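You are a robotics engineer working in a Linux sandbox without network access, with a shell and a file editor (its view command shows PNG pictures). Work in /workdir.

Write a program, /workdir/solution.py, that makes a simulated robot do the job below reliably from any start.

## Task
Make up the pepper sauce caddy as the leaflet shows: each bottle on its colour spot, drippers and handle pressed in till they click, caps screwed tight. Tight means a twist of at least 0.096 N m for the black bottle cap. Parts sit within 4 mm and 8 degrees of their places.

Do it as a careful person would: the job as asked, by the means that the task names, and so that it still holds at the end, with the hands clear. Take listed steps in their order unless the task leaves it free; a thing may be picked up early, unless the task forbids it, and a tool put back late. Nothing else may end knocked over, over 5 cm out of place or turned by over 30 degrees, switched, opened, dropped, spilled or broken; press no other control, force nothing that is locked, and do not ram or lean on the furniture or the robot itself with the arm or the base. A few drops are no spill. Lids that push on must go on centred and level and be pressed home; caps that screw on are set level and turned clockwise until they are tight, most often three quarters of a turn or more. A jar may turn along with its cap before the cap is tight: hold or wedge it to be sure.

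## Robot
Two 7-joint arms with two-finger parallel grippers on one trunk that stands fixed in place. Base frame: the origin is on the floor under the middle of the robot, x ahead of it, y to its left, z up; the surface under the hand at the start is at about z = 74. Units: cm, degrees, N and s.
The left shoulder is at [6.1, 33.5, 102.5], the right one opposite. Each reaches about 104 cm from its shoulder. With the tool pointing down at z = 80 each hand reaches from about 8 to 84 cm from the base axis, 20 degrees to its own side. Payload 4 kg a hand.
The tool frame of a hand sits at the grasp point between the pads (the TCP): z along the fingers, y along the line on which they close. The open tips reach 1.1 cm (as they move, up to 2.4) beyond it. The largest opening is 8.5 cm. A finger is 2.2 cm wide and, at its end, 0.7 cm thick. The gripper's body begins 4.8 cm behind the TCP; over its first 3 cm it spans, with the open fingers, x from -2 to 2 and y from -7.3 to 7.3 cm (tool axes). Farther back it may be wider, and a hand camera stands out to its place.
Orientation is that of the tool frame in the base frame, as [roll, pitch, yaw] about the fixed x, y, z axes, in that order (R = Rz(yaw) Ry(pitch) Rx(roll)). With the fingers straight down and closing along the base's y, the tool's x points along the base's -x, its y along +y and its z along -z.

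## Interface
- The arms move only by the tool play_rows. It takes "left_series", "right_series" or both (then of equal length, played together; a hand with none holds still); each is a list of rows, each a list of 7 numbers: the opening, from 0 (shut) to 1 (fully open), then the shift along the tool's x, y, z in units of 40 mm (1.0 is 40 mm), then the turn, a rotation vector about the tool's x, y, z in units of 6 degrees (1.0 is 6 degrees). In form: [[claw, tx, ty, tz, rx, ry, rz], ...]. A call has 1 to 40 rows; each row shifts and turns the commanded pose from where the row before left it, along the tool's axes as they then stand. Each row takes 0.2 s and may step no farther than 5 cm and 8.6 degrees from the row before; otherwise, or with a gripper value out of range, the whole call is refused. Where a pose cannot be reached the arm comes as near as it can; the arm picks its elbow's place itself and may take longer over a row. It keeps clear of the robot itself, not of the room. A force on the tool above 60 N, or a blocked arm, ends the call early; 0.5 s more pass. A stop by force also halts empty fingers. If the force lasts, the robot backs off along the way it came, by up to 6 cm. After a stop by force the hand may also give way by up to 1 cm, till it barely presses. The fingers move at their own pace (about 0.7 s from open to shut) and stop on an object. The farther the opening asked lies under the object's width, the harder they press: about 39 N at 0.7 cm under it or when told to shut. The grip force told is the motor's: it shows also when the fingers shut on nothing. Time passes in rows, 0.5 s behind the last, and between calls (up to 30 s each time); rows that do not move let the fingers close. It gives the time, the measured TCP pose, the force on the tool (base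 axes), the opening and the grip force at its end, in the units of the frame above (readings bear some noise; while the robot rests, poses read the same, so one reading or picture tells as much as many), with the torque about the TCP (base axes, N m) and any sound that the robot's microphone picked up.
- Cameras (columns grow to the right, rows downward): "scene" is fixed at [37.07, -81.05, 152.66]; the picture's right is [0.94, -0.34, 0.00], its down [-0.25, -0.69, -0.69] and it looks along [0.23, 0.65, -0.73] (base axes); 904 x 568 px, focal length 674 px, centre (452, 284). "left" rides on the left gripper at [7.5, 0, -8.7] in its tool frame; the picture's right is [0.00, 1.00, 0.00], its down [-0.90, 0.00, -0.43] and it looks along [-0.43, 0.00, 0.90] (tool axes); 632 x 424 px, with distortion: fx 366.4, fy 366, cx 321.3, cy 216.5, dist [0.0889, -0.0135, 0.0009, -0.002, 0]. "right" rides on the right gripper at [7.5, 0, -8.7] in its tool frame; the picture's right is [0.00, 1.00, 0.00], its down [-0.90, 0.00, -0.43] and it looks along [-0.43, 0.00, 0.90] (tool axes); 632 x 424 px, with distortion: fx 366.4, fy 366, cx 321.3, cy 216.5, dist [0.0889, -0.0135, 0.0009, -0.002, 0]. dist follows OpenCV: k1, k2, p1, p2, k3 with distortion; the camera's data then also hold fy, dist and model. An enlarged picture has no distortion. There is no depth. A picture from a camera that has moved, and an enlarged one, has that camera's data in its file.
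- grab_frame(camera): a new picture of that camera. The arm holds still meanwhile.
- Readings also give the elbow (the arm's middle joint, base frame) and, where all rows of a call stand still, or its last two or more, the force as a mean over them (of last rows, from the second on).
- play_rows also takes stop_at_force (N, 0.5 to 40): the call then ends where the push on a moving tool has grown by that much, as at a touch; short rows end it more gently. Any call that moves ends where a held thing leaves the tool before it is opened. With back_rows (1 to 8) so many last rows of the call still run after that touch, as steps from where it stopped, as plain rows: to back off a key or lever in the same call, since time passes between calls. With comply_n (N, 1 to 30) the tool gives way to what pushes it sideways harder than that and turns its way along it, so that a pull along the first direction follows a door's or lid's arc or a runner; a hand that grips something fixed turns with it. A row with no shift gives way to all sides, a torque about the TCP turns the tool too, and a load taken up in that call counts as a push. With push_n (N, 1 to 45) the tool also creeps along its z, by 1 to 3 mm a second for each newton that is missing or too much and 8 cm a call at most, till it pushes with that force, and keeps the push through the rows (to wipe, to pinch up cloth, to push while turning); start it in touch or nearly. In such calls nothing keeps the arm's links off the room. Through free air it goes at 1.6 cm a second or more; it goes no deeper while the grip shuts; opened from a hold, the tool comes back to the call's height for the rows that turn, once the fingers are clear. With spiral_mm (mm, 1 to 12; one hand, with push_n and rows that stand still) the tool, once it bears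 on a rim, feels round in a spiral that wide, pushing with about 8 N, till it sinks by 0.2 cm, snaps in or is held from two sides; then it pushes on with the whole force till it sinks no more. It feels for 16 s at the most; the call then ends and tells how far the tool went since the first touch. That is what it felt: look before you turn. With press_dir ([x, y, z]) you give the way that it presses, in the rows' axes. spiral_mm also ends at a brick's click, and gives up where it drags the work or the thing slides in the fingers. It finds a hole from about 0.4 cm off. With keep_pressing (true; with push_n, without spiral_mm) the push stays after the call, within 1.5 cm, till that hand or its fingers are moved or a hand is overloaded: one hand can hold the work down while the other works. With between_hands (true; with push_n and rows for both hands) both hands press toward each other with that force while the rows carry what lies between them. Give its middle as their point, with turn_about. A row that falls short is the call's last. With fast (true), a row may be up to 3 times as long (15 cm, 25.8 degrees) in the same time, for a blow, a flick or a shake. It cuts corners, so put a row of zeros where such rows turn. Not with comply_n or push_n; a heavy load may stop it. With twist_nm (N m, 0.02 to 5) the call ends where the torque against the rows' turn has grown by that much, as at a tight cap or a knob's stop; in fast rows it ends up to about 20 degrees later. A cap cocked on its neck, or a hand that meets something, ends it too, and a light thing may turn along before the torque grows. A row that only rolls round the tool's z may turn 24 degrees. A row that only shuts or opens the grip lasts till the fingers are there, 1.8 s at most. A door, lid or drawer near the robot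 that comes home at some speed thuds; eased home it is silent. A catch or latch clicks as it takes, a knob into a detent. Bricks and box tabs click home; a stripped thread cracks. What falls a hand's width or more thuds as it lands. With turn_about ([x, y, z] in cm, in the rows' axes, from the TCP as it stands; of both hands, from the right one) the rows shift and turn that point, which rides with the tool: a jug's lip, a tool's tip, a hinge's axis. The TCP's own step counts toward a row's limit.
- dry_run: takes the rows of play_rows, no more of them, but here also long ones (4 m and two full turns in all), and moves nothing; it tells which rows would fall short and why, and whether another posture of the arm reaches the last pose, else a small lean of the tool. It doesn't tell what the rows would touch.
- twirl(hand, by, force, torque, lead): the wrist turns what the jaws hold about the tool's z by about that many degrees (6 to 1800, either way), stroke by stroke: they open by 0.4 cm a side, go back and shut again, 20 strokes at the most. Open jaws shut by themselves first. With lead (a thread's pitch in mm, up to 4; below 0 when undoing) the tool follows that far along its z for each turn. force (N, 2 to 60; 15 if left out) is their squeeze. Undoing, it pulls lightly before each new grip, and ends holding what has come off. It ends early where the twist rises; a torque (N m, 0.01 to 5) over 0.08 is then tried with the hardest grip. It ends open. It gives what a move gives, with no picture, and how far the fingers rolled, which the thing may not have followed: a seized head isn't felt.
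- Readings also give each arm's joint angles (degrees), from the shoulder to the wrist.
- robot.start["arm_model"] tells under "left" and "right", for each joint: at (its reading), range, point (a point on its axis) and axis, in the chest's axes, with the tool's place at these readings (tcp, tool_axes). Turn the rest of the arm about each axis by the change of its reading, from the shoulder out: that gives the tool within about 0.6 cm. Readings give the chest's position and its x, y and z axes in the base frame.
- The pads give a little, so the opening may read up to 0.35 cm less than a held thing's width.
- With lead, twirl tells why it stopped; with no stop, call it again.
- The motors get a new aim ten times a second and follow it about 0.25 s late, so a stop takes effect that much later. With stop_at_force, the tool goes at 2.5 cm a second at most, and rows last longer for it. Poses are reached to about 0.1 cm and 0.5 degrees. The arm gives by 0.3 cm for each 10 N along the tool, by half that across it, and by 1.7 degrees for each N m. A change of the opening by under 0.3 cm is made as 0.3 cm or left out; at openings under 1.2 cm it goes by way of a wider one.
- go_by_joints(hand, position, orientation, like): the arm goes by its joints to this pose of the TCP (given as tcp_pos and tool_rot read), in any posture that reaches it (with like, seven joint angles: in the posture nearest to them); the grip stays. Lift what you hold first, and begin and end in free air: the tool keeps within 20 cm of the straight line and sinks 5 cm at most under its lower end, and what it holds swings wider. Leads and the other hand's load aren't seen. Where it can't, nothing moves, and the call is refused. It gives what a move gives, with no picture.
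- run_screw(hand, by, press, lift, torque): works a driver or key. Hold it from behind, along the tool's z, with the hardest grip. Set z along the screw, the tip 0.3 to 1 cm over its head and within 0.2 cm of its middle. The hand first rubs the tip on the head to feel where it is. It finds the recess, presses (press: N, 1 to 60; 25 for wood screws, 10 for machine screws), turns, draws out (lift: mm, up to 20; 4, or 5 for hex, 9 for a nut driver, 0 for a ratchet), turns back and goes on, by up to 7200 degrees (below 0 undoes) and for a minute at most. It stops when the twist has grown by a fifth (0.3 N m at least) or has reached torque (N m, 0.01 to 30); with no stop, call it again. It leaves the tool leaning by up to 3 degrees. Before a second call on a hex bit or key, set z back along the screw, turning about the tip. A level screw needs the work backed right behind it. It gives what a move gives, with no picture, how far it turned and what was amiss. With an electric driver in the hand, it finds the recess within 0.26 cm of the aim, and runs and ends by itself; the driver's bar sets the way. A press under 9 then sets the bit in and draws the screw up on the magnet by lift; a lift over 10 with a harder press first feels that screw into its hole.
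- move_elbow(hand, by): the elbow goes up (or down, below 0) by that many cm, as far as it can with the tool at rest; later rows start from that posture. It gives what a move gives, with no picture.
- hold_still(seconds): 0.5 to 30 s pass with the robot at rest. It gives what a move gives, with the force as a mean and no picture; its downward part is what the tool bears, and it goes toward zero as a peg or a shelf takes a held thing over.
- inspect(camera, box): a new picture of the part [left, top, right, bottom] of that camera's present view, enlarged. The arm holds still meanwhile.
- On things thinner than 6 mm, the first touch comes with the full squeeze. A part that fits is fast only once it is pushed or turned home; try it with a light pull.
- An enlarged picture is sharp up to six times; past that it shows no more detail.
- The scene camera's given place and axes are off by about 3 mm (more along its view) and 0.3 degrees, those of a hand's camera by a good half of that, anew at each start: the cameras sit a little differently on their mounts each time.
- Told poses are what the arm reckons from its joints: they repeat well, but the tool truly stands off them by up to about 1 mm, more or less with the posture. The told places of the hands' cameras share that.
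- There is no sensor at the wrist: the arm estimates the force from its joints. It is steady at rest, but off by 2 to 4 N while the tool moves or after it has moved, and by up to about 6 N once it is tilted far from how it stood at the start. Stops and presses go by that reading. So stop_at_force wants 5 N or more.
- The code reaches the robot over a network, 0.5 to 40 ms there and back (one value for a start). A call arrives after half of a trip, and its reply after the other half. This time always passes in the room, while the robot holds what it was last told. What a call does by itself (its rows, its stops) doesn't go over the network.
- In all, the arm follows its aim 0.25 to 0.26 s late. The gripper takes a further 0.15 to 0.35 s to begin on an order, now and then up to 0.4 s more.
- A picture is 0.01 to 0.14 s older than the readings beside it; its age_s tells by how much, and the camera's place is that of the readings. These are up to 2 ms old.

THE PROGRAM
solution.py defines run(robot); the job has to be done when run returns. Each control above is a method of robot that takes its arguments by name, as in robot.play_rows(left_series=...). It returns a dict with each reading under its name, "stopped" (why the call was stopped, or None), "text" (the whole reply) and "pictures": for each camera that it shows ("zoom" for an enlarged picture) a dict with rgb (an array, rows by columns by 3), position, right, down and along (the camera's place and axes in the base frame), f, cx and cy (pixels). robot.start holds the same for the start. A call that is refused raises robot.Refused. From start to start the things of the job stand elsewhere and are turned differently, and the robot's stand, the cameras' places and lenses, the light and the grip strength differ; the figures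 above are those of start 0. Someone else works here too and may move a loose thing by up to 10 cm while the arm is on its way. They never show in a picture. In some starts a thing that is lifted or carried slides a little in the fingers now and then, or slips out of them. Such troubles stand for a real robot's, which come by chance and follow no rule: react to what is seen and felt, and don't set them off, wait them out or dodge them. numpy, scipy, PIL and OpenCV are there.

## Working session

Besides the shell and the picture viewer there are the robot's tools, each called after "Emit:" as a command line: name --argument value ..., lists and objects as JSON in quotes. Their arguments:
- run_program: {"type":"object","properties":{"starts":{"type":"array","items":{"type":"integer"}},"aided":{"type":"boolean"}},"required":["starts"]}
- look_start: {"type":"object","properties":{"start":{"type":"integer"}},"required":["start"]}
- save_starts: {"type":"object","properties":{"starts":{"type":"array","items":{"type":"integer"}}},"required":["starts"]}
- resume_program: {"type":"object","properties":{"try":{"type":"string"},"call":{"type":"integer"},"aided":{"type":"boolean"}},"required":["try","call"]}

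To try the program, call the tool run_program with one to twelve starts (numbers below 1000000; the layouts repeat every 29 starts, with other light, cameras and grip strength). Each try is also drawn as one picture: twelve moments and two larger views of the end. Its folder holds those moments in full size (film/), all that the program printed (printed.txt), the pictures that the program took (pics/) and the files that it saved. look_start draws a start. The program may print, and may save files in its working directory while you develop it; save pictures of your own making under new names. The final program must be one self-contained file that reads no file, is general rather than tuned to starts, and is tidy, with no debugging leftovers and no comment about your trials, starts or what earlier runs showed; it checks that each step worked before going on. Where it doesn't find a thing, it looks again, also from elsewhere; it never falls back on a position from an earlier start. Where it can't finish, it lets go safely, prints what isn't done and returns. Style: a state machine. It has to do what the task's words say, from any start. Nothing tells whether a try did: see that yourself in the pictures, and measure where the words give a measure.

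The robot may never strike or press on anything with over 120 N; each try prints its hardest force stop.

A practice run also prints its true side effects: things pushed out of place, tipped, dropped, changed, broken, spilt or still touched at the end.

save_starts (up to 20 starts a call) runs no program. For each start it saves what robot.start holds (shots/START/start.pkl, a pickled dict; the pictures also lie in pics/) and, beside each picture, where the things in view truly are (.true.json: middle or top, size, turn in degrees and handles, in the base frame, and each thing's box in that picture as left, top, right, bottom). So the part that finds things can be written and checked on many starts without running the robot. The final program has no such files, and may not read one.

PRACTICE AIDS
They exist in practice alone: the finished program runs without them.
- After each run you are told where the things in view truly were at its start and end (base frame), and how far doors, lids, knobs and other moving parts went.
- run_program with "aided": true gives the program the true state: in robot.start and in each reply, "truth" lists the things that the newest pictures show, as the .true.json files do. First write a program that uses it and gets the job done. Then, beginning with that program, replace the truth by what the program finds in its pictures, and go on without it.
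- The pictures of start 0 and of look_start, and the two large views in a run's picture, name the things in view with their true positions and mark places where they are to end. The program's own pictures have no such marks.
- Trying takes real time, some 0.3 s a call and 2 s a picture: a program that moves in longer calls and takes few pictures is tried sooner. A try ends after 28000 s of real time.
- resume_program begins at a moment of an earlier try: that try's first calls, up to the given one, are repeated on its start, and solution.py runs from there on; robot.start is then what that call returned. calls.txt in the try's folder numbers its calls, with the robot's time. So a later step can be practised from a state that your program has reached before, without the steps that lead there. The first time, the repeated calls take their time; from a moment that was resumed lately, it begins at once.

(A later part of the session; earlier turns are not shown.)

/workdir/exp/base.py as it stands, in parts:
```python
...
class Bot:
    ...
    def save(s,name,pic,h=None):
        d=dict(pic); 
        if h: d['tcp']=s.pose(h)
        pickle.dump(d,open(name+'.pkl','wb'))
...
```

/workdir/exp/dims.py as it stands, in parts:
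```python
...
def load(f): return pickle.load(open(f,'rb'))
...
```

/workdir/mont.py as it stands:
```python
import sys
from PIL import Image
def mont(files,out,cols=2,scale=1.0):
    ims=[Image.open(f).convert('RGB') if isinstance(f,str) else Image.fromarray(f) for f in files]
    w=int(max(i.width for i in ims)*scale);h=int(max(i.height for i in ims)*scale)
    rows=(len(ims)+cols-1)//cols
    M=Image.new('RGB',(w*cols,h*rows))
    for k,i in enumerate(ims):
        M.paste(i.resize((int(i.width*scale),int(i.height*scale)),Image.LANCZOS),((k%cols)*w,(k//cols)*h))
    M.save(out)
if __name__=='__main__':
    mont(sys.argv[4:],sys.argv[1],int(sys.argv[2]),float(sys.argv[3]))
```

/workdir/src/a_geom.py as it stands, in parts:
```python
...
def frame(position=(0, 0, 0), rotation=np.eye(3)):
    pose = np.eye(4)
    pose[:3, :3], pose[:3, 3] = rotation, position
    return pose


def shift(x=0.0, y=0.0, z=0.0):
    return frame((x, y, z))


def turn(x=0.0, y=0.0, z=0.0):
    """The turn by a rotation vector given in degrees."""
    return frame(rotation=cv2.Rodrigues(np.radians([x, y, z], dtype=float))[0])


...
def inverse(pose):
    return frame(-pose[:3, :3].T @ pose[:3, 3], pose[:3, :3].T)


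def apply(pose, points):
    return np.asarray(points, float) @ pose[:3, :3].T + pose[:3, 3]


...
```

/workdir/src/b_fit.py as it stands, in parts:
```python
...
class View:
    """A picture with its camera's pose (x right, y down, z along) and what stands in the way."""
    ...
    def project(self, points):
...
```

View /workdir/start0/pics/000_scene.png

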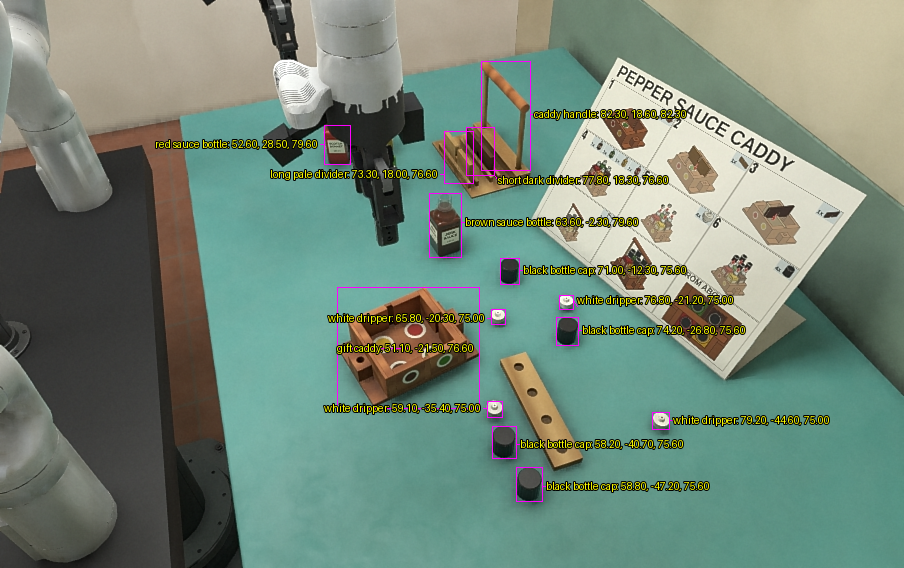

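```bash
cd /workdir; cat stats.py; python3 - <<'E'
import pickle,json
s=pickle.load(open('shots/0/start.pkl','rb'))
print([k for k in s])
print(json.dumps(s['arm_model'])[:3000])
print(s['text'][:2500])
for k,v in s['pictures'].items(): print(k,{a:b for a,b in v.items() if a!='rgb'})
E
cat runs/005_start2/printed.txt | head -60; ls runs/005_start2 runs/005_start2/film
```

```text
import json,pickle,glob,numpy as np
for s in range(15):
    st=pickle.load(open(f'shots/{s}/start.pkl','rb'))
    th={}
    for c in ('scene','left','right'):
        for t in json.load(open(f'shots/{s}/pics/000_{c}.true.json'))['things']:
            th[(t['name'],tuple(t['centre']))]=t
    p=st['pictures']['scene']
    print('==',s,'cam',p['position'],p['f'],p['rgb'].shape,'L',st['left_tcp_pos'],st['left_tool_rot'],'R',st['right_tcp_pos'],st['right_tool_rot'],'chest',st['chest position'],st['chest axes'][0], st['pictures']['left']['f'], st['pictures']['left']['rgb'].shape)
    print('  '+'; '.join(f"{k[0].replace(' sauce bottle','').replace('black bottle ','').replace('white ','')} {t['centre'][0]},{t['centre'][1]} z{t['foot_top_z'][0]} y{t['yaw']:.0f}"+(f" t{t['tilt']}" if t['tilt'] else '') for k,t in sorted(th.items())))
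    print('  ',{k[0]:t['size'] for k,t in sorted(th.items())}.values())
['stopped', 'text', 'clock', 'left_tcp_pos', 'left_tool_rot', 'left_ft_force', 'left_ft_torque', 'left_gripper_width', 'left_grasp_force', 'left_joint angles', 'left_elbow', 'right_tcp_pos', 'right_tool_rot', 'right_ft_force', 'right_ft_torque', 'right_gripper_width', 'right_grasp_force', 'right_joint angles', 'right_elbow', 'chest position', 'chest axes', 'pictures', 'arm_model']
{"left": {"at": [6.17, 21.82, -34.24, 80.45, 12.17, 81.53, 139.73], "range": [[-175.0, 175.0], [-126.0, 126.0], [-175.0, 175.0], [2.0, 145.0], [-175.0, 175.0], [-117.0, 117.0], [-175.0, 175.0]], "point": [[6.0, 33.0, -12.84], [6.06, 33.53, 0.0], [13.9, 33.33, 19.53], [21.29, 32.0, 39.2], [36.62, 18.18, 36.22], [44.6, 11.39, 34.65], [44.56, 11.39, 17.9]], "axis": [[0.0, 0.0, -1.0], [0.1075, 0.9942, 0.0], [0.3695, -0.04, 0.9284], [0.6081, 0.7658, -0.2091], [0.7542, -0.6396, -0.149], [0.6467, 0.7627, -0.0006], [-0.0016, 0.0006, -1.0]], "slides": [false, false, false, false, false, false, false], "tcp": [44.53, 11.4, 3.7], "tool_axes": [[-1.0, 0.0004, 0.0016], [0.0004, 1.0, 0.0006], [-0.0016, 0.0006, -1.0]]}, "right": {"at": [-31.35, 28.17, -65.32, 83.54, 25.52, 84.4, 146.22], "range": [[-175.0, 175.0], [-126.0, 126.0], [-175.0, 175.0], [2.0, 145.0], [-175.0, 175.0], [-117.0, 117.0], [-175.0, 175.0]], "point": [[6.0, -33.0, -12.84], [5.72, -33.46, 0.0], [13.87, -39.17, 18.55], [22.05, -43.85, 37.37], [39.0, -31.82, 35.63], [47.76, -25.95, 34.6], [47.76, -25.92, 17.86]], "axis": [[0.0, 0.0, 1.0], [0.5203, 0.854, 0.0], [-0.4032, 0.2456, -0.8816], [-0.4669, 0.7733, 0.429], [-0.8275, -0.5531, 0.0966], [-0.5557, 0.8314, 0.0002], [-0.0008, -0.0007, 1.0]], "slides": [false, false, false, false, false, false, false], "tcp": [47.77, -25.91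, 3.65], "tool_axes": [[-1.0, 0.0003, -0.0008], [0.0003, 1.0, 0.0007], [0.0008, 0.0007, -1.0]]}}
clock: 0.0
left_tcp_pos: [44.54, 11.4, 106.17]
left_tool_rot: [180.0, -0.1, 180.0]
left_ft_force: [0.0, 0.0, 0.0]
left_ft_torque: [0.0, 0.0, 0.0]
left_gripper_width: 8.51
left_grasp_force: 0.1
left_joint angles: [6.2, 21.8, -34.2, 80.4, 12.2, 81.5, 139.7]
left_elbow: [21.29, 32.0, 141.73]
right_tcp_pos: [47.78, -25.93, 106.12]
right_tool_rot: [-180.0, 0.0, -180.0]
right_ft_force: [0.0, 0.0, 0.0]
right_ft_torque: [0.0, 0.0, 0.0]
right_gripper_width: 8.51
right_grasp_force: 0.1
right_joint angles: [-31.4, 28.2, -65.3, 83.5, 25.5, 84.4, 146.2]
right_elbow: [21.99, -43.89, 139.81]
chest position: [-0.0, 0.01, 102.49]
chest axes: [[1.0, -0.0002, 0.0], [0.0002, 1.0, 0.0], [0.0, 0.0, 1.0]]
scene {'position': array([ 37.07, -81.05, 152.66]), 'right': array([ 0.9417, -0.3364,  0.    ]), 'down': array([-0.2451, -0.686 , -0.6851]), 'along': array([ 0.2304,  0.6451, -0.7285]), 'f': 674.3, 'cx': 452.0, 'cy': 284.0, 'age_s': 0.064}
right {'position': array([ 40.15, -26.02, 114.9 ]), 'right': array([3.0e-04, 1.0e+00, 1.7e-03]), 'down': array([ 0.9026, -0.001 ,  0.4305]), 'along': array([ 0.4305,  0.0015, -0.9026]), 'f': 366.4, 'cx': 321.3, 'cy': 216.5, 'fy': 366.0, 'dist': array([ 0.0889, -0.0135,  0.0009, -0.002 ,  0.    ]), 'model': 'radial', 'age_s': 0.023}
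left {'position': array([ 36.94,  11.35, 114.87]), 'right': array([2.0e-04, 1.0e+00, 1.2e-03]), 'down': array([ 9.038e-01, -7.000e-04,  4.279e-01]), 'along': array([ 0.4279,  0.0011, -0.9038]), 'f': 366.4, 'cx': 321.3, 'cy': 216.5, 'fy': 366.0, 'dist': array([ 0.0889, -0.0135,  0.0009, -0.002 ,  0.    ]), 'model': 'radial', 'age_s': 0.029}
move e(mm) [-0.1 -0.4 -0.3] deg [-0.1  0.2  0. ] [-0.3, 0.9, -2.0] 2.8
zero e(mm) [-0.3 -0.2 -0.6] deg [-0.1  0.2  0. ] [-0.6, 0.9, -2.2] 3.5
zero e(mm) [-0.3 -0.2 -0.4] deg [-0.1  0.2  0. ] [-0.6, 0.9, -2.3] 4.2
zero e(mm) [-0.3 -0.2 -0.5] deg [-0.1  0.2  0. ] [-0.5, 1.0, -2.3] 4.9
zero10 e(mm) [-0.3 -0.2 -0.5] deg [-0.1  0.2  0. ] [-0.7, 1.0, -2.5] 7.5
x+ e(mm) [-0.5 -0.2 -0.5] deg [-0.1  0.2  0. ] [-0.4, 1.0, -2.3] 8.2
x+ e(mm) [-0.7 -0.2 -0.5] deg [-0.1  0.2  0. ] [-0.6, 1.1, -2.4] 8.9
x+ e(mm) [ 0.  -0.3 -0.6] deg [-0.1  0.2  0. ] [0.0, 1.1, -2.3] 9.6
x+ e(mm) [-0.3 -0.4 -0.7] deg [-0.1  0.2  0. ] [0.1, 1.1, -2.2] 10.3
x+ e(mm) [-0.5 -0.4 -0.6] deg [-0.1  0.2  0. ] [0.0, 1.1, -2.3] 11.1
x+ e(mm) [-0.7 -0.4 -0.6] deg [-0.1  0.2  0. ] [0.1, 1.2, -2.3] 11.8
x+ e(mm) [ 0.1  0.  -0.4] deg [-0.1  0.2  0. ] [0.5, 0.9, -2.2] 12.5
x+ e(mm) [-0.1 -0.1 -0.6] deg [-0.1  0.2  0. ] [0.5, 0.9, -2.2] 13.2
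x+ e(mm) [-0.3 -0.1 -0.5] deg [-0.1  0.2  0. ] [0.5, 1.0, -2.0] 14.0
x+ e(mm) [-0.5 -0.2 -0.5] deg [-0.1  0.2  0. ] [0.4, 0.8, -2.2] 14.7
y+ e(mm) [-0.5  0.7 -0.7] deg [-0.1  0.2  0. ] [0.2, 0.1, -1.7] 15.4
y+ e(mm) [-0.5  0.5 -0.4] deg [-0.1  0.2  0. ] [0.0, -0.1, -1.5] 16.1
y+ e(mm) [-0.5  0.3 -0.5] deg [-0.1  0.2  0. ] [-0.1, -0.2, -1.6] 16.9
y+ e(mm) [-0.5  0.1 -0.5] deg [-0.1  0.2  0. ] [0.0, -0.1, -1.7] 17.6
y+ e(mm) [-0.5 -0.1 -0.5] deg [-0.1  0.2  0. ] [-0.1, -0.1, -1.6] 18.3
y+ e(mm) [-0.5  0.9 -0.5] deg [-0.1  0.2  0. ] [0.3, 0.1, -1.9] 19.0
y+ e(mm) [-0.5  0.5 -0.3] deg [-0.1  0.2  0. ] [0.4, 0.2, -2.0] 19.7
y+ e(mm) [-0.6  0.3 -0.4] deg [-0.1  0.2  0. ] [0.4, 0.1, -1.8] 20.5
yaw+ e(mm) [-0.6  0.3 -0.4] deg [-0.1  0.2 -0.1] [0.5, 0.1, -2.0] 21.2
yaw+ e(mm) [-0.5  0.3 -0.4] deg [-0.1  0.2 -0.3] [0.5, 0.0, -1.9] 21.9
yaw+ e(mm) [-0.6  0.3 -0.4] deg [-0.1  0.2  0. ] [1.2, -0.5, -1.7] 22.6
yaw+ e(mm) [-0.5  0.3 -0.4] deg [-0.1  0.2 -0.1] [1.2, -0.4, -1.7] 23.4
yaw+ e(mm) [-0.5  0.3 -0.4] deg [-0.1  0.2 -0.2] [1.2, -0.4, -1.8] 24.1
yaw+ e(mm) [-0.5  0.3 -0.5] deg [-0.1  0.2  0.1] [1.4, 0.2, -1.5] 24.8
yaw+ e(mm) [-0.5  0.3 -0.4] deg [-0.1  0.2 -0. ] [1.4, 0.2, -1.5] 25.5
yaw+ e(mm) [-0.5  0.3 -0.4] deg [-0.1  0.2 -0.2] [1.5, 0.2, -1.5] 26.3
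down1cm e(mm) [-0.2  0.6 -0.6] deg [-0.1  0.2 -0. ] [0.6, 0.5, -1.0] 27.8
down1cm e(mm) [-0.5  0.5 -0.4] deg [ 0.   0.3 -0. ] [-0.2, 0.6, -1.8] 29.3
down1cm e(mm) [ 0.1  0.5 -0.6] deg [ 0.   0.3 -0. ] [-1.0, 0.5, -2.0] 30.8
down1cm e(mm) [ 0.1  0.2 -0.1] deg [-0.1  0.2 -0. ] [-0.4, 0.9, -2.6] 32.4
down1cm e(mm) [-0.6  0.7 -0.6] deg [ 0.   0.3 -0. ] [1.3, -0.9, -2.5] 34.0
down3mm e(mm) [-0.2  0.7  0. ] deg [-0.1  0.2 -0. ] [0.3, -0.2, -1.6] 35.2
down3mm e(mm) [-0.2  0.8 -0.5] deg [-0.1  0.2 -0. ] [0.3, -0.3, -0.3] 36.3
down3mm e(mm) [-0.2  0.6 -0.6] deg [-0.1  0.2 -0. ] [-0.2, 0.0, -1.4] 37.4
down3mm e(mm) [-0.2  0.3  0.1] deg [-0.1  0.2 -0. ] [-0.5, -0.4, -0.5] 38.5
down3mm e(mm) [-0.2  0.6 -0.3] deg [-0.1  0.2 -0. ] [-0.3, 0.0, -0.9] 39.6
move e(mm) [-0.4  0.9 -0.5] deg [-0.1 -0.   0. ] [1.1, 0.6, -1.6] 41.4
 dither e(mm) [-0.7  0.3 -0.8] deg [-0.1 -0.1  0. ] [1.1, 0.9, -1.9] 43.7
move e(mm) [-0.6  1.  -0.2] deg [-0.2  0.1  0. ] [0.7, -1.0, -2.2] 45.4
 dither e(mm) [-1.  -0.  -0.6] deg [-0.1 -0.   0. ] [0.1, 1.1, -1.5] 47.7
move e(mm) [-0.7  0.7 -0.3] deg [ 0.2 -0.2  0.2] [1.4, 0.3, -1.7] 49.5
 dither e(mm) [-0.7  0.5 -0.8] deg [ 0.2 -0.   0.1] [-0.1, 0.9, -0.7] 51.8
move e(mm) [-0.2 -0.3 -0.3] deg [ 0.2  0.2 -0.1] [1.2, -0.3, -0.6] 53.5
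 dither e(mm) [-0.6 -0.1 -0.3] deg [-0.  -0.1 -0.1] [-0.4, 0.7, -1.9] 55.8
slow move e(mm) [-0.7  0.2  0.4] deg [ 0.1  0.1 -0.1] [0.8, 0.2, -1.3] 61.4
 down e(mm) [-0.5  0.2  0.5] deg [ 0.1  0.1 -0.1] [0.7, 1.8, -1.5] 63.1
slow move e(mm) [ 1.8  4.6 -3.7] deg [-0.2  1.2  0.4] [4.8, 3.9, -6.8] 68.6
 down e(mm) [1.4 1.8 3.5] deg [-0.9  1.   0.2] [2.5, 2.1, -2.6] 70.6
slow move e(mm) [-0.5  0.5  3.8] deg [-0.2 -0.2 -0.3] [0.5, 0.9, -1.6] 76.1
 down e(mm) [-0.4  0.3  3.9] deg [-0.2 -0.1 -0.3] [0.0, 0.9, -2.0] 77.8
slow move e(mm) [-0.8  0.3  3.5] deg [-0.1 -0.2 -0.1] [1.7, 1.0, -1.1] 83.3
 down e(mm) [-0.7  0.5  3.1] deg [-0.  -0.1 -0.1] [1.3, 0.4, -2.6] 85.1
runs/005_start2:
calls.txt
film
film.png
pics
printed.txt
solution.py

runs/005_start2/film:
00_0s.png
01_7s.png
02_18s.png
03_23s.png
04_28s.png
05_34s.png
06_45s.png
07_52s.png
08_61s.png
09_69s.png
10_83s.png
11_85s.png
```

```bash
cd /workdir; python3 - <<'E'
import json,pickle,glob,numpy as np
for s in range(15):
    st=pickle.load(open(f'shots/{s}/start.pkl','rb'))
    th={}
    for c in ('scene','left','right'):
        for t in json.load(open(f'shots/{s}/pics/000_{c}.true.json'))['things']:
            th[(t['name'],tuple(t['centre']))]=t
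    ab=lambda n:n.replace(' sauce bottle','').replace('black bottle cap','k').replace('white dripper','d').replace('gift caddy','CAD').replace('short dark divider','RACK')
    print(s,'L',np.round(st['left_tcp_pos']).astype(int),'R',np.round(st['right_tcp_pos']).astype(int),' '.join(f"{ab(k[0])}({t['centre'][0]:.0f},{t['centre'][1]:.0f}"+(f",{t['yaw']:.0f})" if ab(k[0]) in('CAD','RACK') else ')') for k,t in sorted(th.items()) if k[0] not in('caddy handle','long pale divider')))
E
python3 mont.py tmp/sc.png 3 0.55 shots/{1,2,3,4,5,6,7,8,9,10,11,12}/pics/000_scene.png
```

```text
0 L [ 45  11 106] R [ 48 -26 106] k(58,-41) k(59,-47) k(71,-12) k(74,-27) brown(64,-2) CAD(51,-22,-168) green(58,17) red(53,28) RACK(78,18,-86) d(59,-35) d(66,-20) d(77,-21) d(79,-45) yellow(61,29)
1 L [ 41  21 109] R [ 43 -16 114] k(55,-27) k(68,-3) k(77,-18) k(78,-28) brown(54,6) CAD(53,-13,180) green(78,1) red(55,35) RACK(68,14,-89) d(60,-52) d(72,-52) d(72,-17) d(85,-42) yellow(80,8)
2 L [ 41  20 112] R [ 43 -17 112] k(46,-21) k(53,1) k(54,-28) k(58,-42) brown(56,44) CAD(64,-9,179) green(55,8) red(70,9) RACK(68,26,-96) d(38,-39) d(52,-19) d(70,3) d(77,-45) yellow(45,8)
3 L [ 41  21 113] R [ 43 -16 108] k(46,-43) k(58,-51) k(72,-25) k(74,-33) brown(31,26) CAD(64,-2,-115) green(52,-18) red(40,5) RACK(60,23,-57) d(52,-8) d(60,-19) d(74,-38) d(75,-43) yellow(59,44)
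4 L [ 50  38 110] R [ 44 -12 104] k(44,-11) k(54,-12) k(56,-34) k(63,6) brown(48,32) CAD(53,2,-87) green(43,24) red(73,15) RACK(78,30,-104) d(59,-12) d(70,-3) d(74,7) d(76,-3) yellow(47,44)
5 L [ 42  18 109] R [ 42 -18 109] k(44,-39) k(56,-27) k(69,-18) k(78,-45) brown(50,6) CAD(73,-7,-178) green(60,-2) red(67,8) RACK(79,24,-78) d(51,-35) d(54,-6) d(64,-18) d(75,-31) yellow(60,26)
6 L [ 42  18 107] R [ 41 -20 110] k(43,-43) k(57,-38) k(60,-46) k(66,-9) brown(52,25) CAD(52,-11,-177) green(87,17) red(50,18) RACK(68,26,-118) d(56,-31) d(59,-20) d(74,-5) d(77,-10) yellow(65,3)
7 L [ 49  23 106] R [ 43 -17 108] k(42,-10) k(62,1) k(70,-2) k(73,-16) brown(70,-8) CAD(48,5,-55) green(43,21) red(76,11) RACK(58,29,-99) d(38,-26) d(39,-34) d(44,-38) d(68,-24) yellow(81,23)
8 L [ 42  18 106] R [ 41 -21 111] k(41,-22) k(50,-10) k(57,-19) k(70,-38) brown(44,-3) CAD(66,-5,-42) green(50,7) red(56,37) RACK(72,22,-86) d(44,-43) d(66,-33) d(67,-19) d(73,-20) yellow(42,24)
9 L [ 41  35 108] R [ 47 -57 108] k(56,-9) k(58,-39) k(73,-15) k(80,-16) brown(45,44) CAD(46,17,79) green(84,4) red(55,31) RACK(67,15,-53) d(68,-4) d(70,-42) d(76,-30) d(76,-8) yellow(83,20)
10 L [ 53  41 105] R [ 37  -9 114] k(41,-13) k(46,-7) k(51,-20) k(70,-19) brown(61,30) CAD(45,9,-57) green(39,41) red(76,36) RACK(78,21,-91) d(52,-29) d(59,-4) d(67,14) d(72,-27) yellow(53,44)
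11 L [ 43  17 107] R [ 42 -18 107] k(30,-35) k(44,-36) k(68,-26) k(69,-31) brown(82,27) dripper rack(60,-32) CAD(52,-4,-16) green(39,15) red(51,34) RACK(67,24,-105) d(47,-18) d(50,8) d(68,-9) yellow(46,27)
12 L [ 51  18 104] R [ 51 -18 103] k(44,-23) k(52,-52) k(68,-10) k(70,-42) brown(56,42) CAD(49,-7,-132) green(70,35) red(80,23) RACK(65,18,-94) d(53,7) d(54,-29) d(69,-15) d(71,-20) yellow(39,41)
13 L [ 39  24 110] R [ 37  -5 105] k(37,-22) k(60,-35) k(68,4) k(72,-11) brown(44,44) CAD(51,7,123) green(79,3) red(76,12) RACK(64,34,-114) d(50,-7) d(58,-16) d(73,-24) d(83,-16) yellow(74,50)
14 L [ 43  33 111] R [ 46  -7 109] k(40,-9) k(49,-10) k(58,4) k(65,-36) brown(45,50) CAD(43,6,9) green(44,25) red(42,39) RACK(60,28,-78) d(54,-30) d(57,-10) d(65,-24) d(75,-7) yellow(79,39)
```

View /workdir/tmp/sc.png

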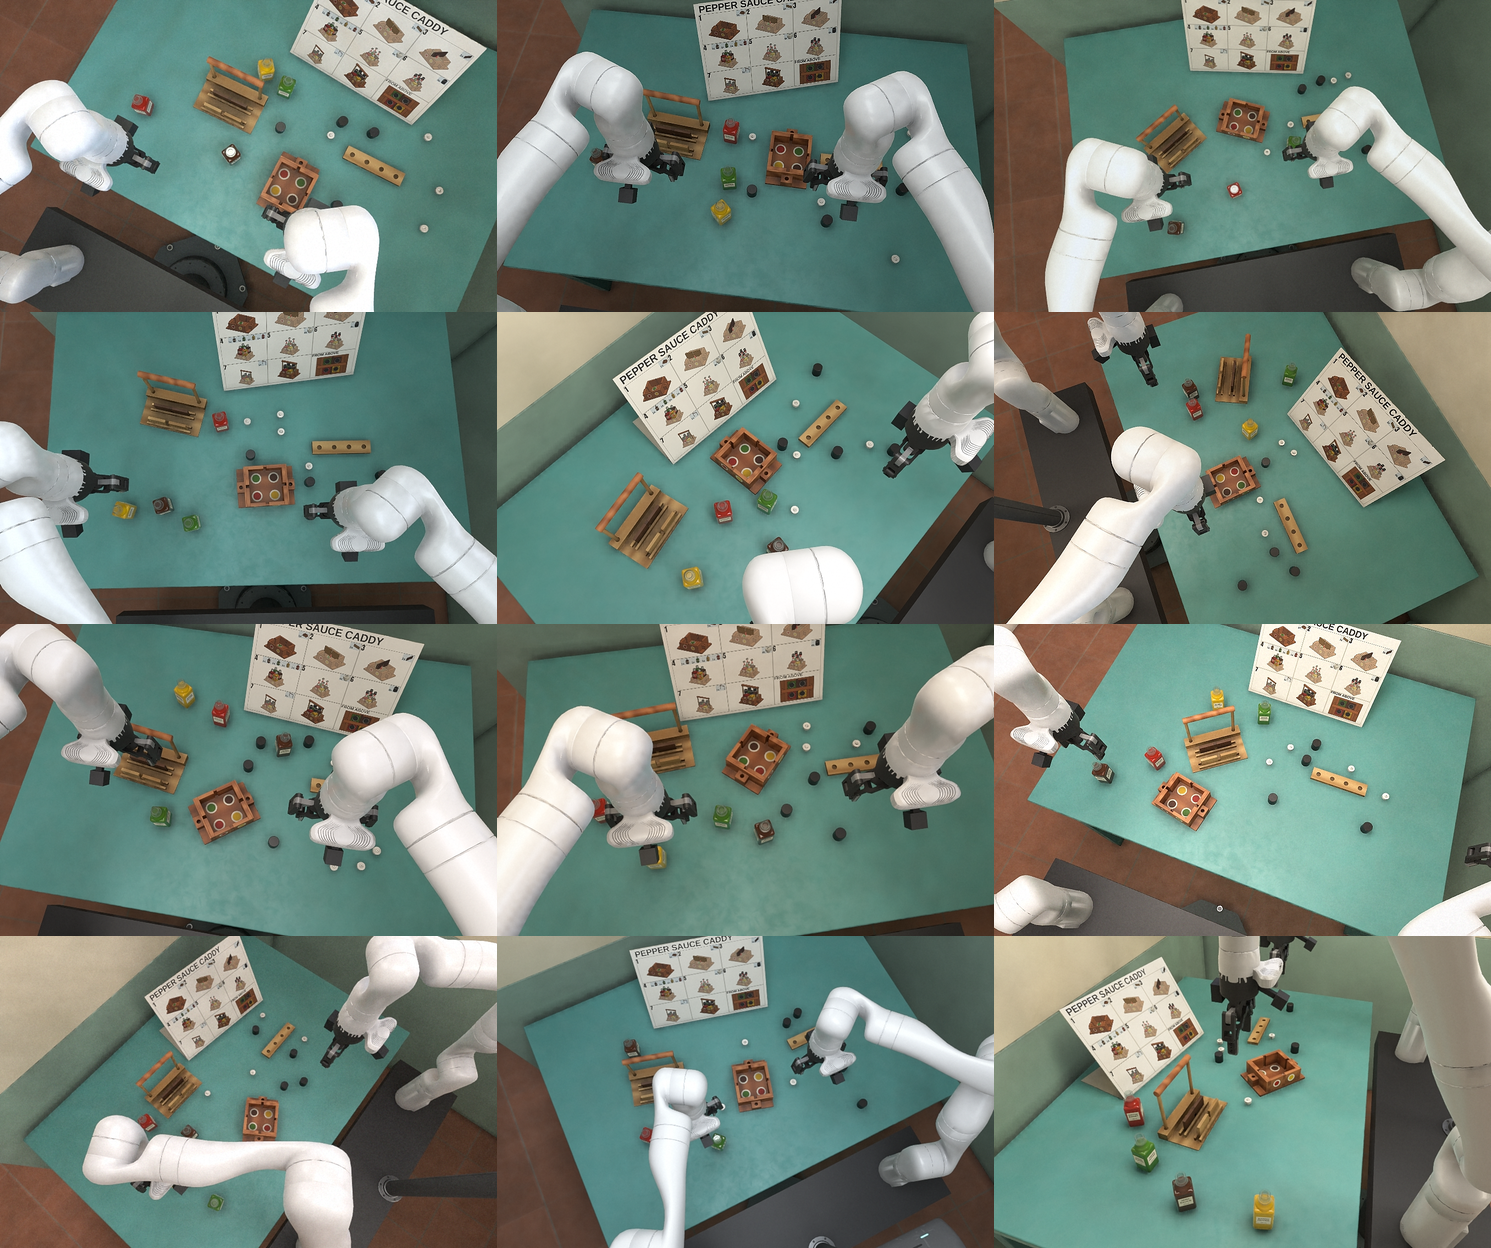

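```bash
cd /workdir; cat > exp/lib.py <<'E'
import glob,json,pickle,sys
for _f in sorted(glob.glob('/workdir/src/[a-z]_*.py')): exec(compile(open(_f).read(),_f,'exec'))
exec(open('/workdir/exp/dims.py').read())
from PIL import Image
sys.path.insert(0,'/workdir')
from mont import mont
np.set_printoptions(precision=2,suppress=True,linewidth=170)
def start(s): return load(f'/workdir/shots/{s}/start.pkl')
def truth(s):
    th={}
    for c in ('scene','left','right'):
        for t in json.load(open(f'/workdir/shots/{s}/pics/000_{c}.true.json'))['things']: th[(t['name'],tuple(t['centre']))]=t
    return list(th.values())
E
python3 - <<'E'
exec(open('/workdir/exp/lib.py').read())
for s in (0,1,5,6,9,10,11,12):
    p=start(s)['pictures']['scene']; v=View(p)
    im=p['rgb']; hsv=cv2.cvtColor(im,cv2.COLOR_RGB2HSV)
    Image.fromarray(im).save(f'tmp/lf{s}.png')
from scipy.optimize import least_squares
def fit(s,uv):
    v=View(start(s)['pictures']['scene'])
    def pts(x):
        T=shift(x[0],x[1],74)@turn(z=x[2])@turn(y=x[3]); w,h=x[4]/2,x[5]
        return apply(T,[(0,w,h),(0,-w,h),(0,-w,0),(0,w,0)])
    r=least_squares(lambda x:(v.project(pts(x))-uv).ravel(),[85,-15,0,20,40,30]); print(s,r.x,np.abs(r.fun).max())
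fit(0,np.array([(617,57),(866,195),(725,379),(535,226)]))
E
python3 mont.py tmp/sc.png 2 1 tmp/lf6.png tmp/lf10.png
```

```text
0 [ 86.21 -22.59  16.74  26.63  40.73  30.29] 1.4718239279552563
```

View /workdir/tmp/sc.png

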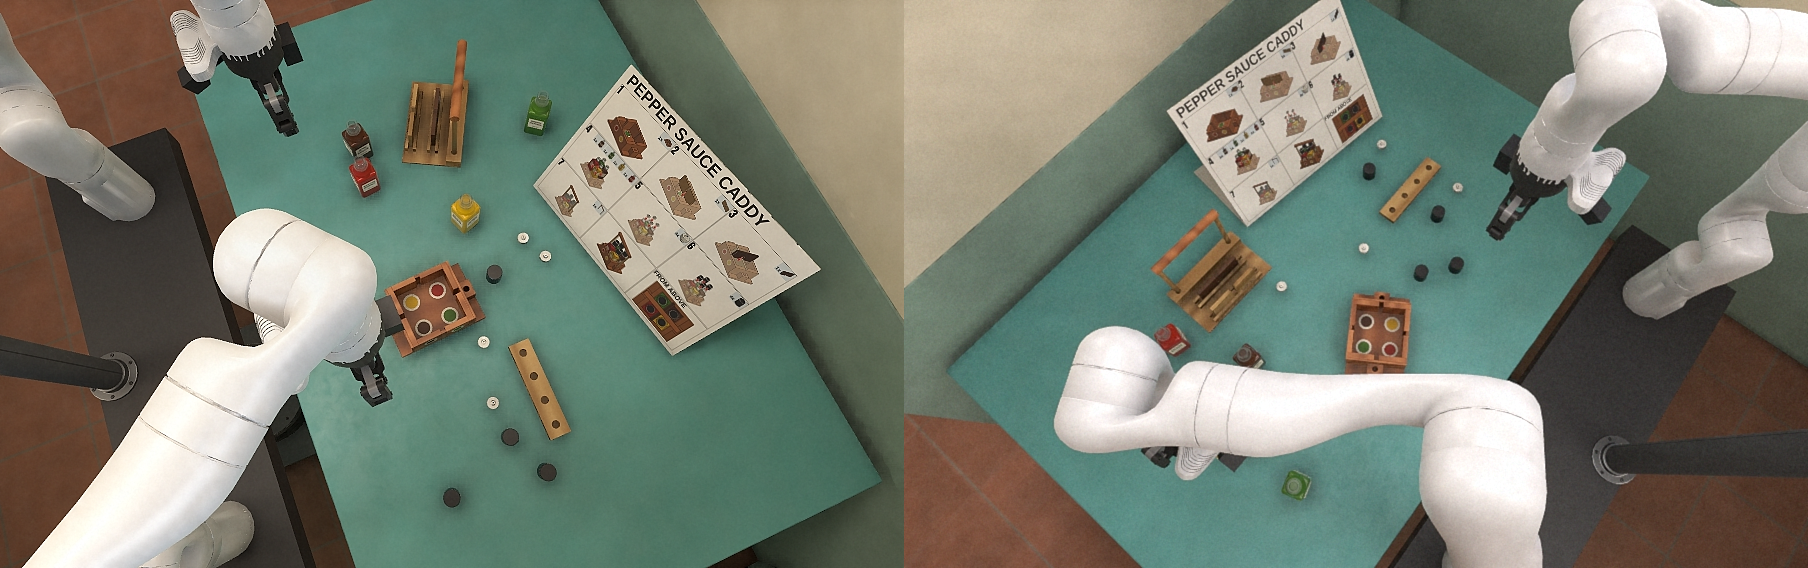

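```bash
cd /workdir; python3 - <<'E'
exec(open('/workdir/exp/lib.py').read())
from scipy.optimize import least_squares
def fit(s,uv):
    v=View(start(s)['pictures']['scene'])
    def pts(x):
        T=shift(x[0],x[1],74)@turn(z=x[2])@turn(y=x[3]); w,h=x[4]/2,x[5]
        return apply(T,[(0,w,h),(0,-w,h),(0,-w,0),(0,w,0)])
    r=least_squares(lambda x:(v.project(pts(x))-uv).ravel(),[85,-15,0,20,40,30]); print(s,r.x,np.abs(r.fun).max())
fit(6,np.array([(632,66),(821,268),(673,355),(533,185)]))
for s in range(15):
    st=start(s); print(s,st['left_joint angles'],st['right_joint angles'],st['left_elbow'],st['right_elbow'],st['chest position'],st['chest axes'][0])
E
head -c 1500 runs/003_start0/calls.txt; head -50 runs/003_start0/printed.txt | cut -c1-200
```

```text
6 [ 86.02 -14.8   12.96  32.3   42.53  29.82] 0.5372801665704969
0 [6.2, 21.8, -34.2, 80.4, 12.2, 81.5, 139.7] [-31.4, 28.2, -65.3, 83.5, 25.5, 84.4, 146.2] [21.29, 32.0, 141.73] [21.99, -43.89, 139.81] [-0.0, 0.01, 102.49] [1.0, -0.0002, 0.0]
1 [-8.9, 10.2, -33.7, 88.2, 5.7, 83.3, 155.0] [-2.8, 16.9, -39.5, 73.8, 10.8, 92.7, 145.1] [12.89, 34.69, 144.01] [17.8, -34.3, 142.8] [0.01, 0.01, 102.48] [1.0, -0.0002, 0.0]
2 [2.8, 9.4, -20.6, 83.5, 3.3, 87.7, 156.8] [-3.6, 15.1, -36.7, 78.4, 8.9, 89.4, 147.8] [12.71, 33.21, 143.99] [16.5, -34.29, 143.19] [-0.01, 0.01, 102.48] [1.0, -0.0002, 0.0]
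3 [-12.7, 10.1, -38.6, 81.4, 6.3, 90.5, 154.6] [-3.6, 17.9, -39.8, 83.2, 11.5, 83.0, 143.8] [12.69, 35.19, 144.01] [18.5, -34.5, 142.58] [-0.01, -0.0, 102.49] [1.0, -0.0002, 0.0]
4 [33.3, 25.2, 64.0, 76.4, -22.6, 91.6, -152.2] [5.1, 22.5, -35.1, 84.4, 13.0, 77.3, 139.0] [21.9, 23.6, 140.31] [21.72, -32.3, 141.5] [0.0, 0.0, 102.47] [1.0, -0.0002, 0.0]
5 [-21.7, 19.4, -60.9, 85.0, 16.9, 85.3, 140.8] [-9.1, 14.7, -40.9, 85.1, 9.6, 83.7, 148.1] [18.2, 38.79, 142.38] [16.11, -35.31, 143.3] [0.01, 0.0, 102.47] [1.0, -0.0002, 0.0]
6 [-7.9, 14.8, -38.9, 88.3, 9.4, 80.2, 148.3] [-30.2, 20.8, -71.2, 85.6, 19.7, 87.5, 139.2] [16.21, 35.1, 143.3] [17.99, -41.08, 142.0] [-0.02, 0.0, 102.48] [1.0, 0.0, 0.0]
7 [-16.7, 25.6, -47.4, 79.2, 18.5, 83.2, 149.9] [-11.0, 17.0, -46.0, 85.8, 12.2, 82.5, 144.6] [22.81, 38.79, 140.59] [17.51, -36.01, 142.9] [0.01, 0.01, 102.46] [1.0, -0.0002, 0.0]
8 [-6.5, 15.0, -37.1, 89.0, 9.0, 79.1, 148.5] [-15.7, 10.7, -41.8, 86.4, 7.1, 85.6, 153.8] [16.29, 34.79, 143.19] [12.91, -35.7, 143.9] [0.01, -0.0, 102.49] [1.0, -0.0002, 0.0]
9 [-61.7, 34.6, -97.6, 91.8, 34.3, 92.8, 144.4] [-8.9, 24.4, 36.4, 71.9, -14.2, 88.0, -136.7] [16.0, 54.19, 137.49] [23.39, -36.4, 140.58] [-0.0, -0.01, 102.49] [1.0, 0.0, 0.0]
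10 [22.6, 29.0, 53.6, 77.7, -23.1, 84.5, -150.4] [36.8, 10.2, -1.5, 78.5, 0.3, 91.3, 141.7] [25.6, 25.7, 139.0] [12.29, -28.99, 143.89] [0.0, 0.0, 102.47] [1.0, 0.0, 0.0]
11 [-2.7, 15.0, -33.4, 88.2, 8.3, 79.3, 148.6] [-17.6, 19.3, -55.4, 87.8, 15.9, 81.3, 141.3] [16.49, 34.1, 143.18] [18.5, -37.81, 142.42] [0.01, -0.01, 102.47] [1.0, -0.0002, 0.0]
12 [-7.6, 30.3, -45.1, 75.4, 21.1, 82.6, 143.9] [-6.7, 29.7, -41.9, 77.7, 19.7, 79.8, 145.1] [26.6, 36.51, 138.99] [26.2, -36.1, 139.21] [-0.01, -0.0, 102.48] [1.0, -0.0002, 0.0]
13 [128.8, -30.6, 77.8, 92.9, 30.0, 93.6, 129.1] [35.8, 16.5, -8.6, 86.6, 2.5, 77.1, 135.5] [19.9, 48.59, 139.01] [15.98, -26.5, 142.82] [0.01, 0.01, 102.49] [1.0, 0.0, 0.0]
14 [60.8, 20.0, 86.4, 87.5, -20.0, 91.1, -155.1] [23.0, 23.8, -17.5, 69.5, 7.0, 87.7, 140.6] [14.29, 20.5, 141.8] [21.7, -26.99, 141.08] [-0.01, -0.01, 102.48] [1.0, -0.0002, 0.0]
1 1.9 s play_rows
2 1.9 s dry_run
3 2.0 s dry_run
4 2.0 s dry_run
5 3.5 s play_rows
6 3.5 s grab_frame
7 3.5 s inspect
8 4.9 s play_rows
9 4.9 s grab_frame
10 4.9 s inspect
11 7.0 s play_rows
12 7.1 s grab_frame
13 7.1 s inspect
14 8.6 s play_rows
15 8.6 s grab_frame
16 8.7 s inspect
17 11.2 s play_rows
18 14.6 s play_rows
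19 14.7 s inspect
20 18.1 s play_rows
21 18.1 s inspect
22 20.4 s play_rows
23 20.4 s grab_frame
24 20.5 s inspect
25 22.7 s play_rows
26 22.7 s grab_frame
27 22.8 s inspect
28 24.5 s play_rows
29 24.5 s grab_frame
30 24.5 s inspect
31 27.2 s play_rows
32 29.8 s play_rows
33 29.8 s grab_frame
34 29.8 s inspect
35 32.5 s play_rows
36 32.5 s grab_frame
37 32.5 s inspect
left to [ 44  22 108] err [ 0.01 -0.07 -0.02] 0.14 J [-9.1, 14.5, -33.0, 86.0, 7.9, 81.9, 155.9] F [-1.6, -0.7, -0.5] None [] t 1.9 2.9
clock: 1.9
left_tcp_pos: [44.01, 21.93, 107.98]
left_tool_rot: [180.0, -0.1, 179.9]
left_ft_force: [-1.6, -0.7, -0.5]
left_ft_torque: [0.14, -0.26, -0.12]
left_gripper_width: 8.51
left_grasp_force: 0.0
left_joint angles: [-9.1, 14.5, -33.0, 86.0, 7.9, 81.9, 155.9]
left_elbow: [15.89, 35.29, 143.3]
right_tcp_pos: [47.78, -25.94, 106.12]
right_tool_rot: [-180.0, 0.0, -180.0]
right_ft_force: [0.5, 0.0, 0.5]
right_ft_torque: [-0.1, 0.12, 0.0]
right_gripper_width: 8.51
right_grasp_force: 0.1
right_joint angles: [-31.4, 28.2, -65.3, 83.6, 25.5, 84.4, 146.2]
right_elbow: [21.99, -43.89, 139.81]
left joints allow a turn about the tool's z of: [20.0, -340.0]
chest position: [-0.0, 0.01, 102.49]
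chest axes: [[1.0, 0.0, 0.0], [0.0, 1.0, 0.0], [0.0, 0.0, 1.0]]
{'stopped': None, 'clock': 1.9, 'left_tcp_pos': [44.01, 21.93, 107.98], 'left_tool_rot': [180.0, -0.1, 179.9], 'left_ft_force': [-1.6, -0.7, -0.5], 'left_ft_torque': [0.14, -0.26, -0.12], 'left_grippe
every row is in reach
every row is in reach
left hand would fall short: row 1 (row 1: joint 4 at its end (1 is at the shoulder); short by 9.1 cm and 0.0 degrees; no clear posture reaches the last pose from here; it does with the tool turned by 
right to [ 47.5  -22.27  91.78] err [ 0.01  0.06 -0.01] 0.22 J [-23.3, 38.2, -60.5, 99.5, 36.6, 64.7, 143.4] F [0.0, -0.4, 1.3] None [] t 3.5 2.2
right to [ 54.05 -20.87  93.93] err [-0.02 -0.01  0.03] 0.41 J [-4.3, 58.7, -52.0, 52.8, 32.6, 107.2, 156.4] F [-0.5, -1.1, -1.2] None [] t 4.9 1.9
right to [ 45.55 -16.84  92.59] err [ 0.06 -0.06  0.05] 0.26 J [-1.2, 27.4, -41.9, 103.7, 32.7, 57.6, 84.3] F [0.4, -0.1, 1.1] None [] t 7.0 2.6
right to [ 50.16 -17.06  93.58] err [-0.04  0.09 -0.09] 0.22 J [-2.2, 32.1, -34.7, 90.6, 20.1, 63.5, 64.5] F [-0.5, 0.0, -0.6] None [] t 8.6 2.0
right to [ 50 -40 100] err [-0.05  0.    0.06] 0.52 J [-45.3, 32.1, -58.1, 87.6, 27.2, 75.8, 164.4] F [-0.6, 1.7, 0.9] None [] t 11.2 3.0
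right to [ 51.05 -38.    83.08] err [ 0.03 -0.07 -0.09] 0.35 J [-47.4, 42.7, -52.4, 136.0, 131.6, 33.8, 65.9] F [0.5, 1.1, 0.0] None [] t 14.6 4.3
right to [ 57.9  -38.    84.36] err [ 0.   -0.06  0.03] 0.22 J [-40.8, 70.0, -83.0, 85.5, 69.3, 85.1, 137.5] F [0.4, -0.3, -0.3] None [] t 18.1 4.8
left to [ 64.11  17.34 101.03] err [-0.03  0.11  0.09] 0.16 J [2.8, 34.6, -27.2, 70.6, 23.9, 66.2, 144.5] F [0.1, -0.3, -0.2] None [] t 20.4 2.8
left to [74.16 18.05 96.82] err [-1.91 -0.06  0.78] 4.11 J [11.5, 67.2, -24.2, 6.3, 23.0, 108.4, 161.4] F [-0.7, 0.1, 0.5] None [] t 22.7 3.7
left to [75.94 28.83 98.51] err [-2.96 -8.62 -0.84] 67.44 J [4.7, 65.9, -56.0, 15.7, 50.4, 104.0, 174.7] F [-1.7, -0.9, 0.1] None [] t 24.5 1.8
left to [ 50  22 108] err [ 0.15 -0.01  0.01] 0.22 J [-23.3, 33.7, -68.4, 74.5, 30.9, 91.3, 139.7] F [-0.8, -0.1, -0.4] None [] t 27.2 3.3
left to [44.68 12.92 89.88] err [-0.06  0.01  0.12] 0.26 J [30.7, 26.2, -27.9, 126.2, 78.8, 49.9, 44.0] F [-0.7, -1.2, -2.1] None [] t 29.8 3.7
left to [56.32 16.26 94.17] err [-0.07  0.01  0.  ] 0.3 J [-10.7, 47.3, -59.0, 76.7, 40.2, 77.5, 116.3] F [-0.2, 0.1, 2.5] None [] t 32.5 3.3
```

```bash
cd /workdir; python3 - <<'E'
exec(open('/workdir/exp/lib.py').read())
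for f in sorted(glob.glob('runs/004_start2/*.pkl'))[:14]:
    p=load(f); T=frame(*p['tcp']); v=View(p); C=inverse(T)@v.told
    print(f[-10:],p['rgb'].shape,round(p['f']),round(p['cx']),round(p['cy']),C[:3,3],C[:3,2])
E
cat exp/e2.py | head -70; grep -n -i "grip\|sound\|click" runs/004_start2/printed.txt | cut -c1-250 | head -20
```

```text
t2/b1z.pkl (421, 632, 3) 740 318 214 [ 7.57 -0.07 -8.69] [-0.43  0.    0.9 ]
t2/b2z.pkl (421, 632, 3) 740 318 214 [ 7.55 -0.05 -8.74] [-0.43 -0.    0.9 ]
t2/b3z.pkl (421, 632, 3) 911 318 214 [ 7.56 -0.06 -8.69] [-0.43 -0.    0.9 ]
t2/b4z.pkl (421, 632, 3) 911 318 214 [ 7.56  0.02 -8.68] [-0.43 -0.    0.9 ]
t2/c1z.pkl (421, 632, 3) 1032 319 215 [ 7.46 -0.02 -8.67] [-0.43  0.    0.9 ]
t2/c2z.pkl (421, 632, 3) 558 317 220 [ 7.47 -0.06 -8.66] [-0.43  0.    0.9 ]
t2/c3z.pkl (421, 632, 3) 911 318 214 [ 7.43 -0.02 -8.73] [-0.43  0.    0.9 ]
t2/c4z.pkl (421, 632, 3) 558 317 220 [ 7.43 -0.01 -8.73] [-0.43  0.    0.9 ]
t2/c5z.pkl (421, 632, 3) 623 317 213 [ 7.47  0.1  -8.73] [-0.43 -0.    0.9 ]
t2/d1z.pkl (421, 632, 3) 2205 323 220 [ 7.48  0.1  -8.77] [-0.43 -0.    0.9 ]
t2/d2z.pkl (421, 632, 3) 2205 323 220 [ 7.57  0.09 -8.8 ] [-0.43 -0.    0.9 ]
t2/fl0.pkl (421, 632, 3) 576 323 89 [ 7.51 -0.06 -8.68] [-0.43  0.    0.9 ]
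t2/fr0.pkl (421, 632, 3) 576 323 89 [ 7.48  0.09 -8.72] [-0.43 -0.    0.9 ]
t2/fr1.pkl (421, 632, 3) 706 318 32 [ 7.46  0.04 -8.78] [-0.43  0.    0.9 ]
def run(robot):
    b=Bot(robot)
    def show(t,h): print(t,b.last[h+'_tcp_pos'],b.last[h+'_tool_rot'],b.last[h+'_ft_force'],b.last['clock'])
    b.move('right',[44,-36,108],down(-30))
    b.move('left',[50,10,105],down(20))
    b.last=robot.hold_still(seconds=1); show('still','left')
    b.play('left',[[1,0,0,0,0,0,0]]); show('zero','left')
    for i in range(3): b.move('left',[50,10,105],down(20))
    for i in range(4): b.play('left',[[1,0.005,0,0,0,0,0.02]]); show('0.2mm','left')
    b.zoom('left','fl0',[110,200,522,424])
    C=[64.3,-8.7,77]
    b.look('left',C,45,-10,55); b.zoom('left','c1z',[210,140,430,290])
    b.look('left',C,22,-10,55); b.zoom('left','c2z',[110,70,530,350])
    b.look('left',[55.7,44.5,85],35,60,50)
    b.look('left',[55.7,44.5,80],24,40,20); b.zoom('left','b1z',[170,110,470,320])
    b.look('left',[55.7,44.5,80],24,74,20); b.zoom('left','b2z',[170,110,470,320])
    b.look('left',[55.7,44.5,83],20,74,45); b.zoom('left','b3z',[200,130,440,300])
    b.look('left',[55.7,44.5,83],20,130,70); b.zoom('left','b4z',[200,130,440,300])
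    b.move('left',[55,35,105],down(84))
    b.look('left',[68,26.2,80],32,84,45); b.zoom('left','r1z',[140,60,500,320])
    b.look('left',[66,26.2,77],30,84,70); b.zoom('left','r2z',[160,100,480,320])
    b.look('left',[68,26.2,81],36,30,40); b.zoom('left','r3z',[140,60,500,340])
    b.look('left',[68,26.2,80],33,10,25); b.zoom('left','r4z',[140,60,500,340])
    b.move('left',[45,35,108],down(30))
    b.look('right',C,40,-20,60); b.zoom('right','c3z',[200,130,440,300])
    b.look('right',C,22,-20,60); b.zoom('right','c4z',[110,70,530,350])
    b.look('right',C,26,-110,65); b.zoom('right','c5z',[140,90,500,340])
    b.zoom('right','fr0',[110,200,522,424])
    b.look('right',[51.9,-18.8,75],17,-100,62); b.zoom('right','d1z',[270,180,370,250])
    b.look('right',[51.9,-18.8,75],22,-170,35); b.zoom('right','d2z',[270,180,370,250])
    b.look('right',[58.3,-41.5,76],22,-170,60); b.zoom('right','k1z',[260,170,380,260])
    b.look('right',[58.3,-41.5,76],22,-60,35); b.zoom('right','k2z',[260,170,380,260])
    b.move('right',[50,-22,100],down(-90),op=0.8/8.5)
    b.zoom('right','fr1',[170,200,470,424])
    b.look('left',[50,-22,108],48,-15,10); b.shot('left','g1')
    b.move('right',[50,-22,100],down(-15),op=0.8/8.5); b.shot('left','g2')
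    b.grip('right',3.5); b.shot('left','g3'); b.zoom('right','fr2',[170,200,470,424])
    b.move('left',[40,35,108],down(30))
    b.move('right',[58.6,-6,90],down(-91))
    b.move('right',[58.6,-6,79.2],down(-91)); b.grip('right',0)
    for i in range(2): b.move('right',[58.6,-6,80.2+i],down(-91),step=.3)
    print(robot.hold_still(seconds=1)['right_ft_force'])
    b.move('right',[56,-16,84],down(-91),step=1); b.shot('scene','s1')
    b.move('right',[58.6,-6,84],down(-50),step=1)
    b.move('right',[64,-8,84],down(-50),step=1)
    b.move('right',[64,-8,79.2],down(-50),step=.5,stop_at_force=8); b.grip('right',3.5); b.move('right',[64,-8,90],down(-50))
35:grip 3.5 3.48 0.1
39:grip 0 1.44 42.7
47:grip 3.5 3.48 0.0
```

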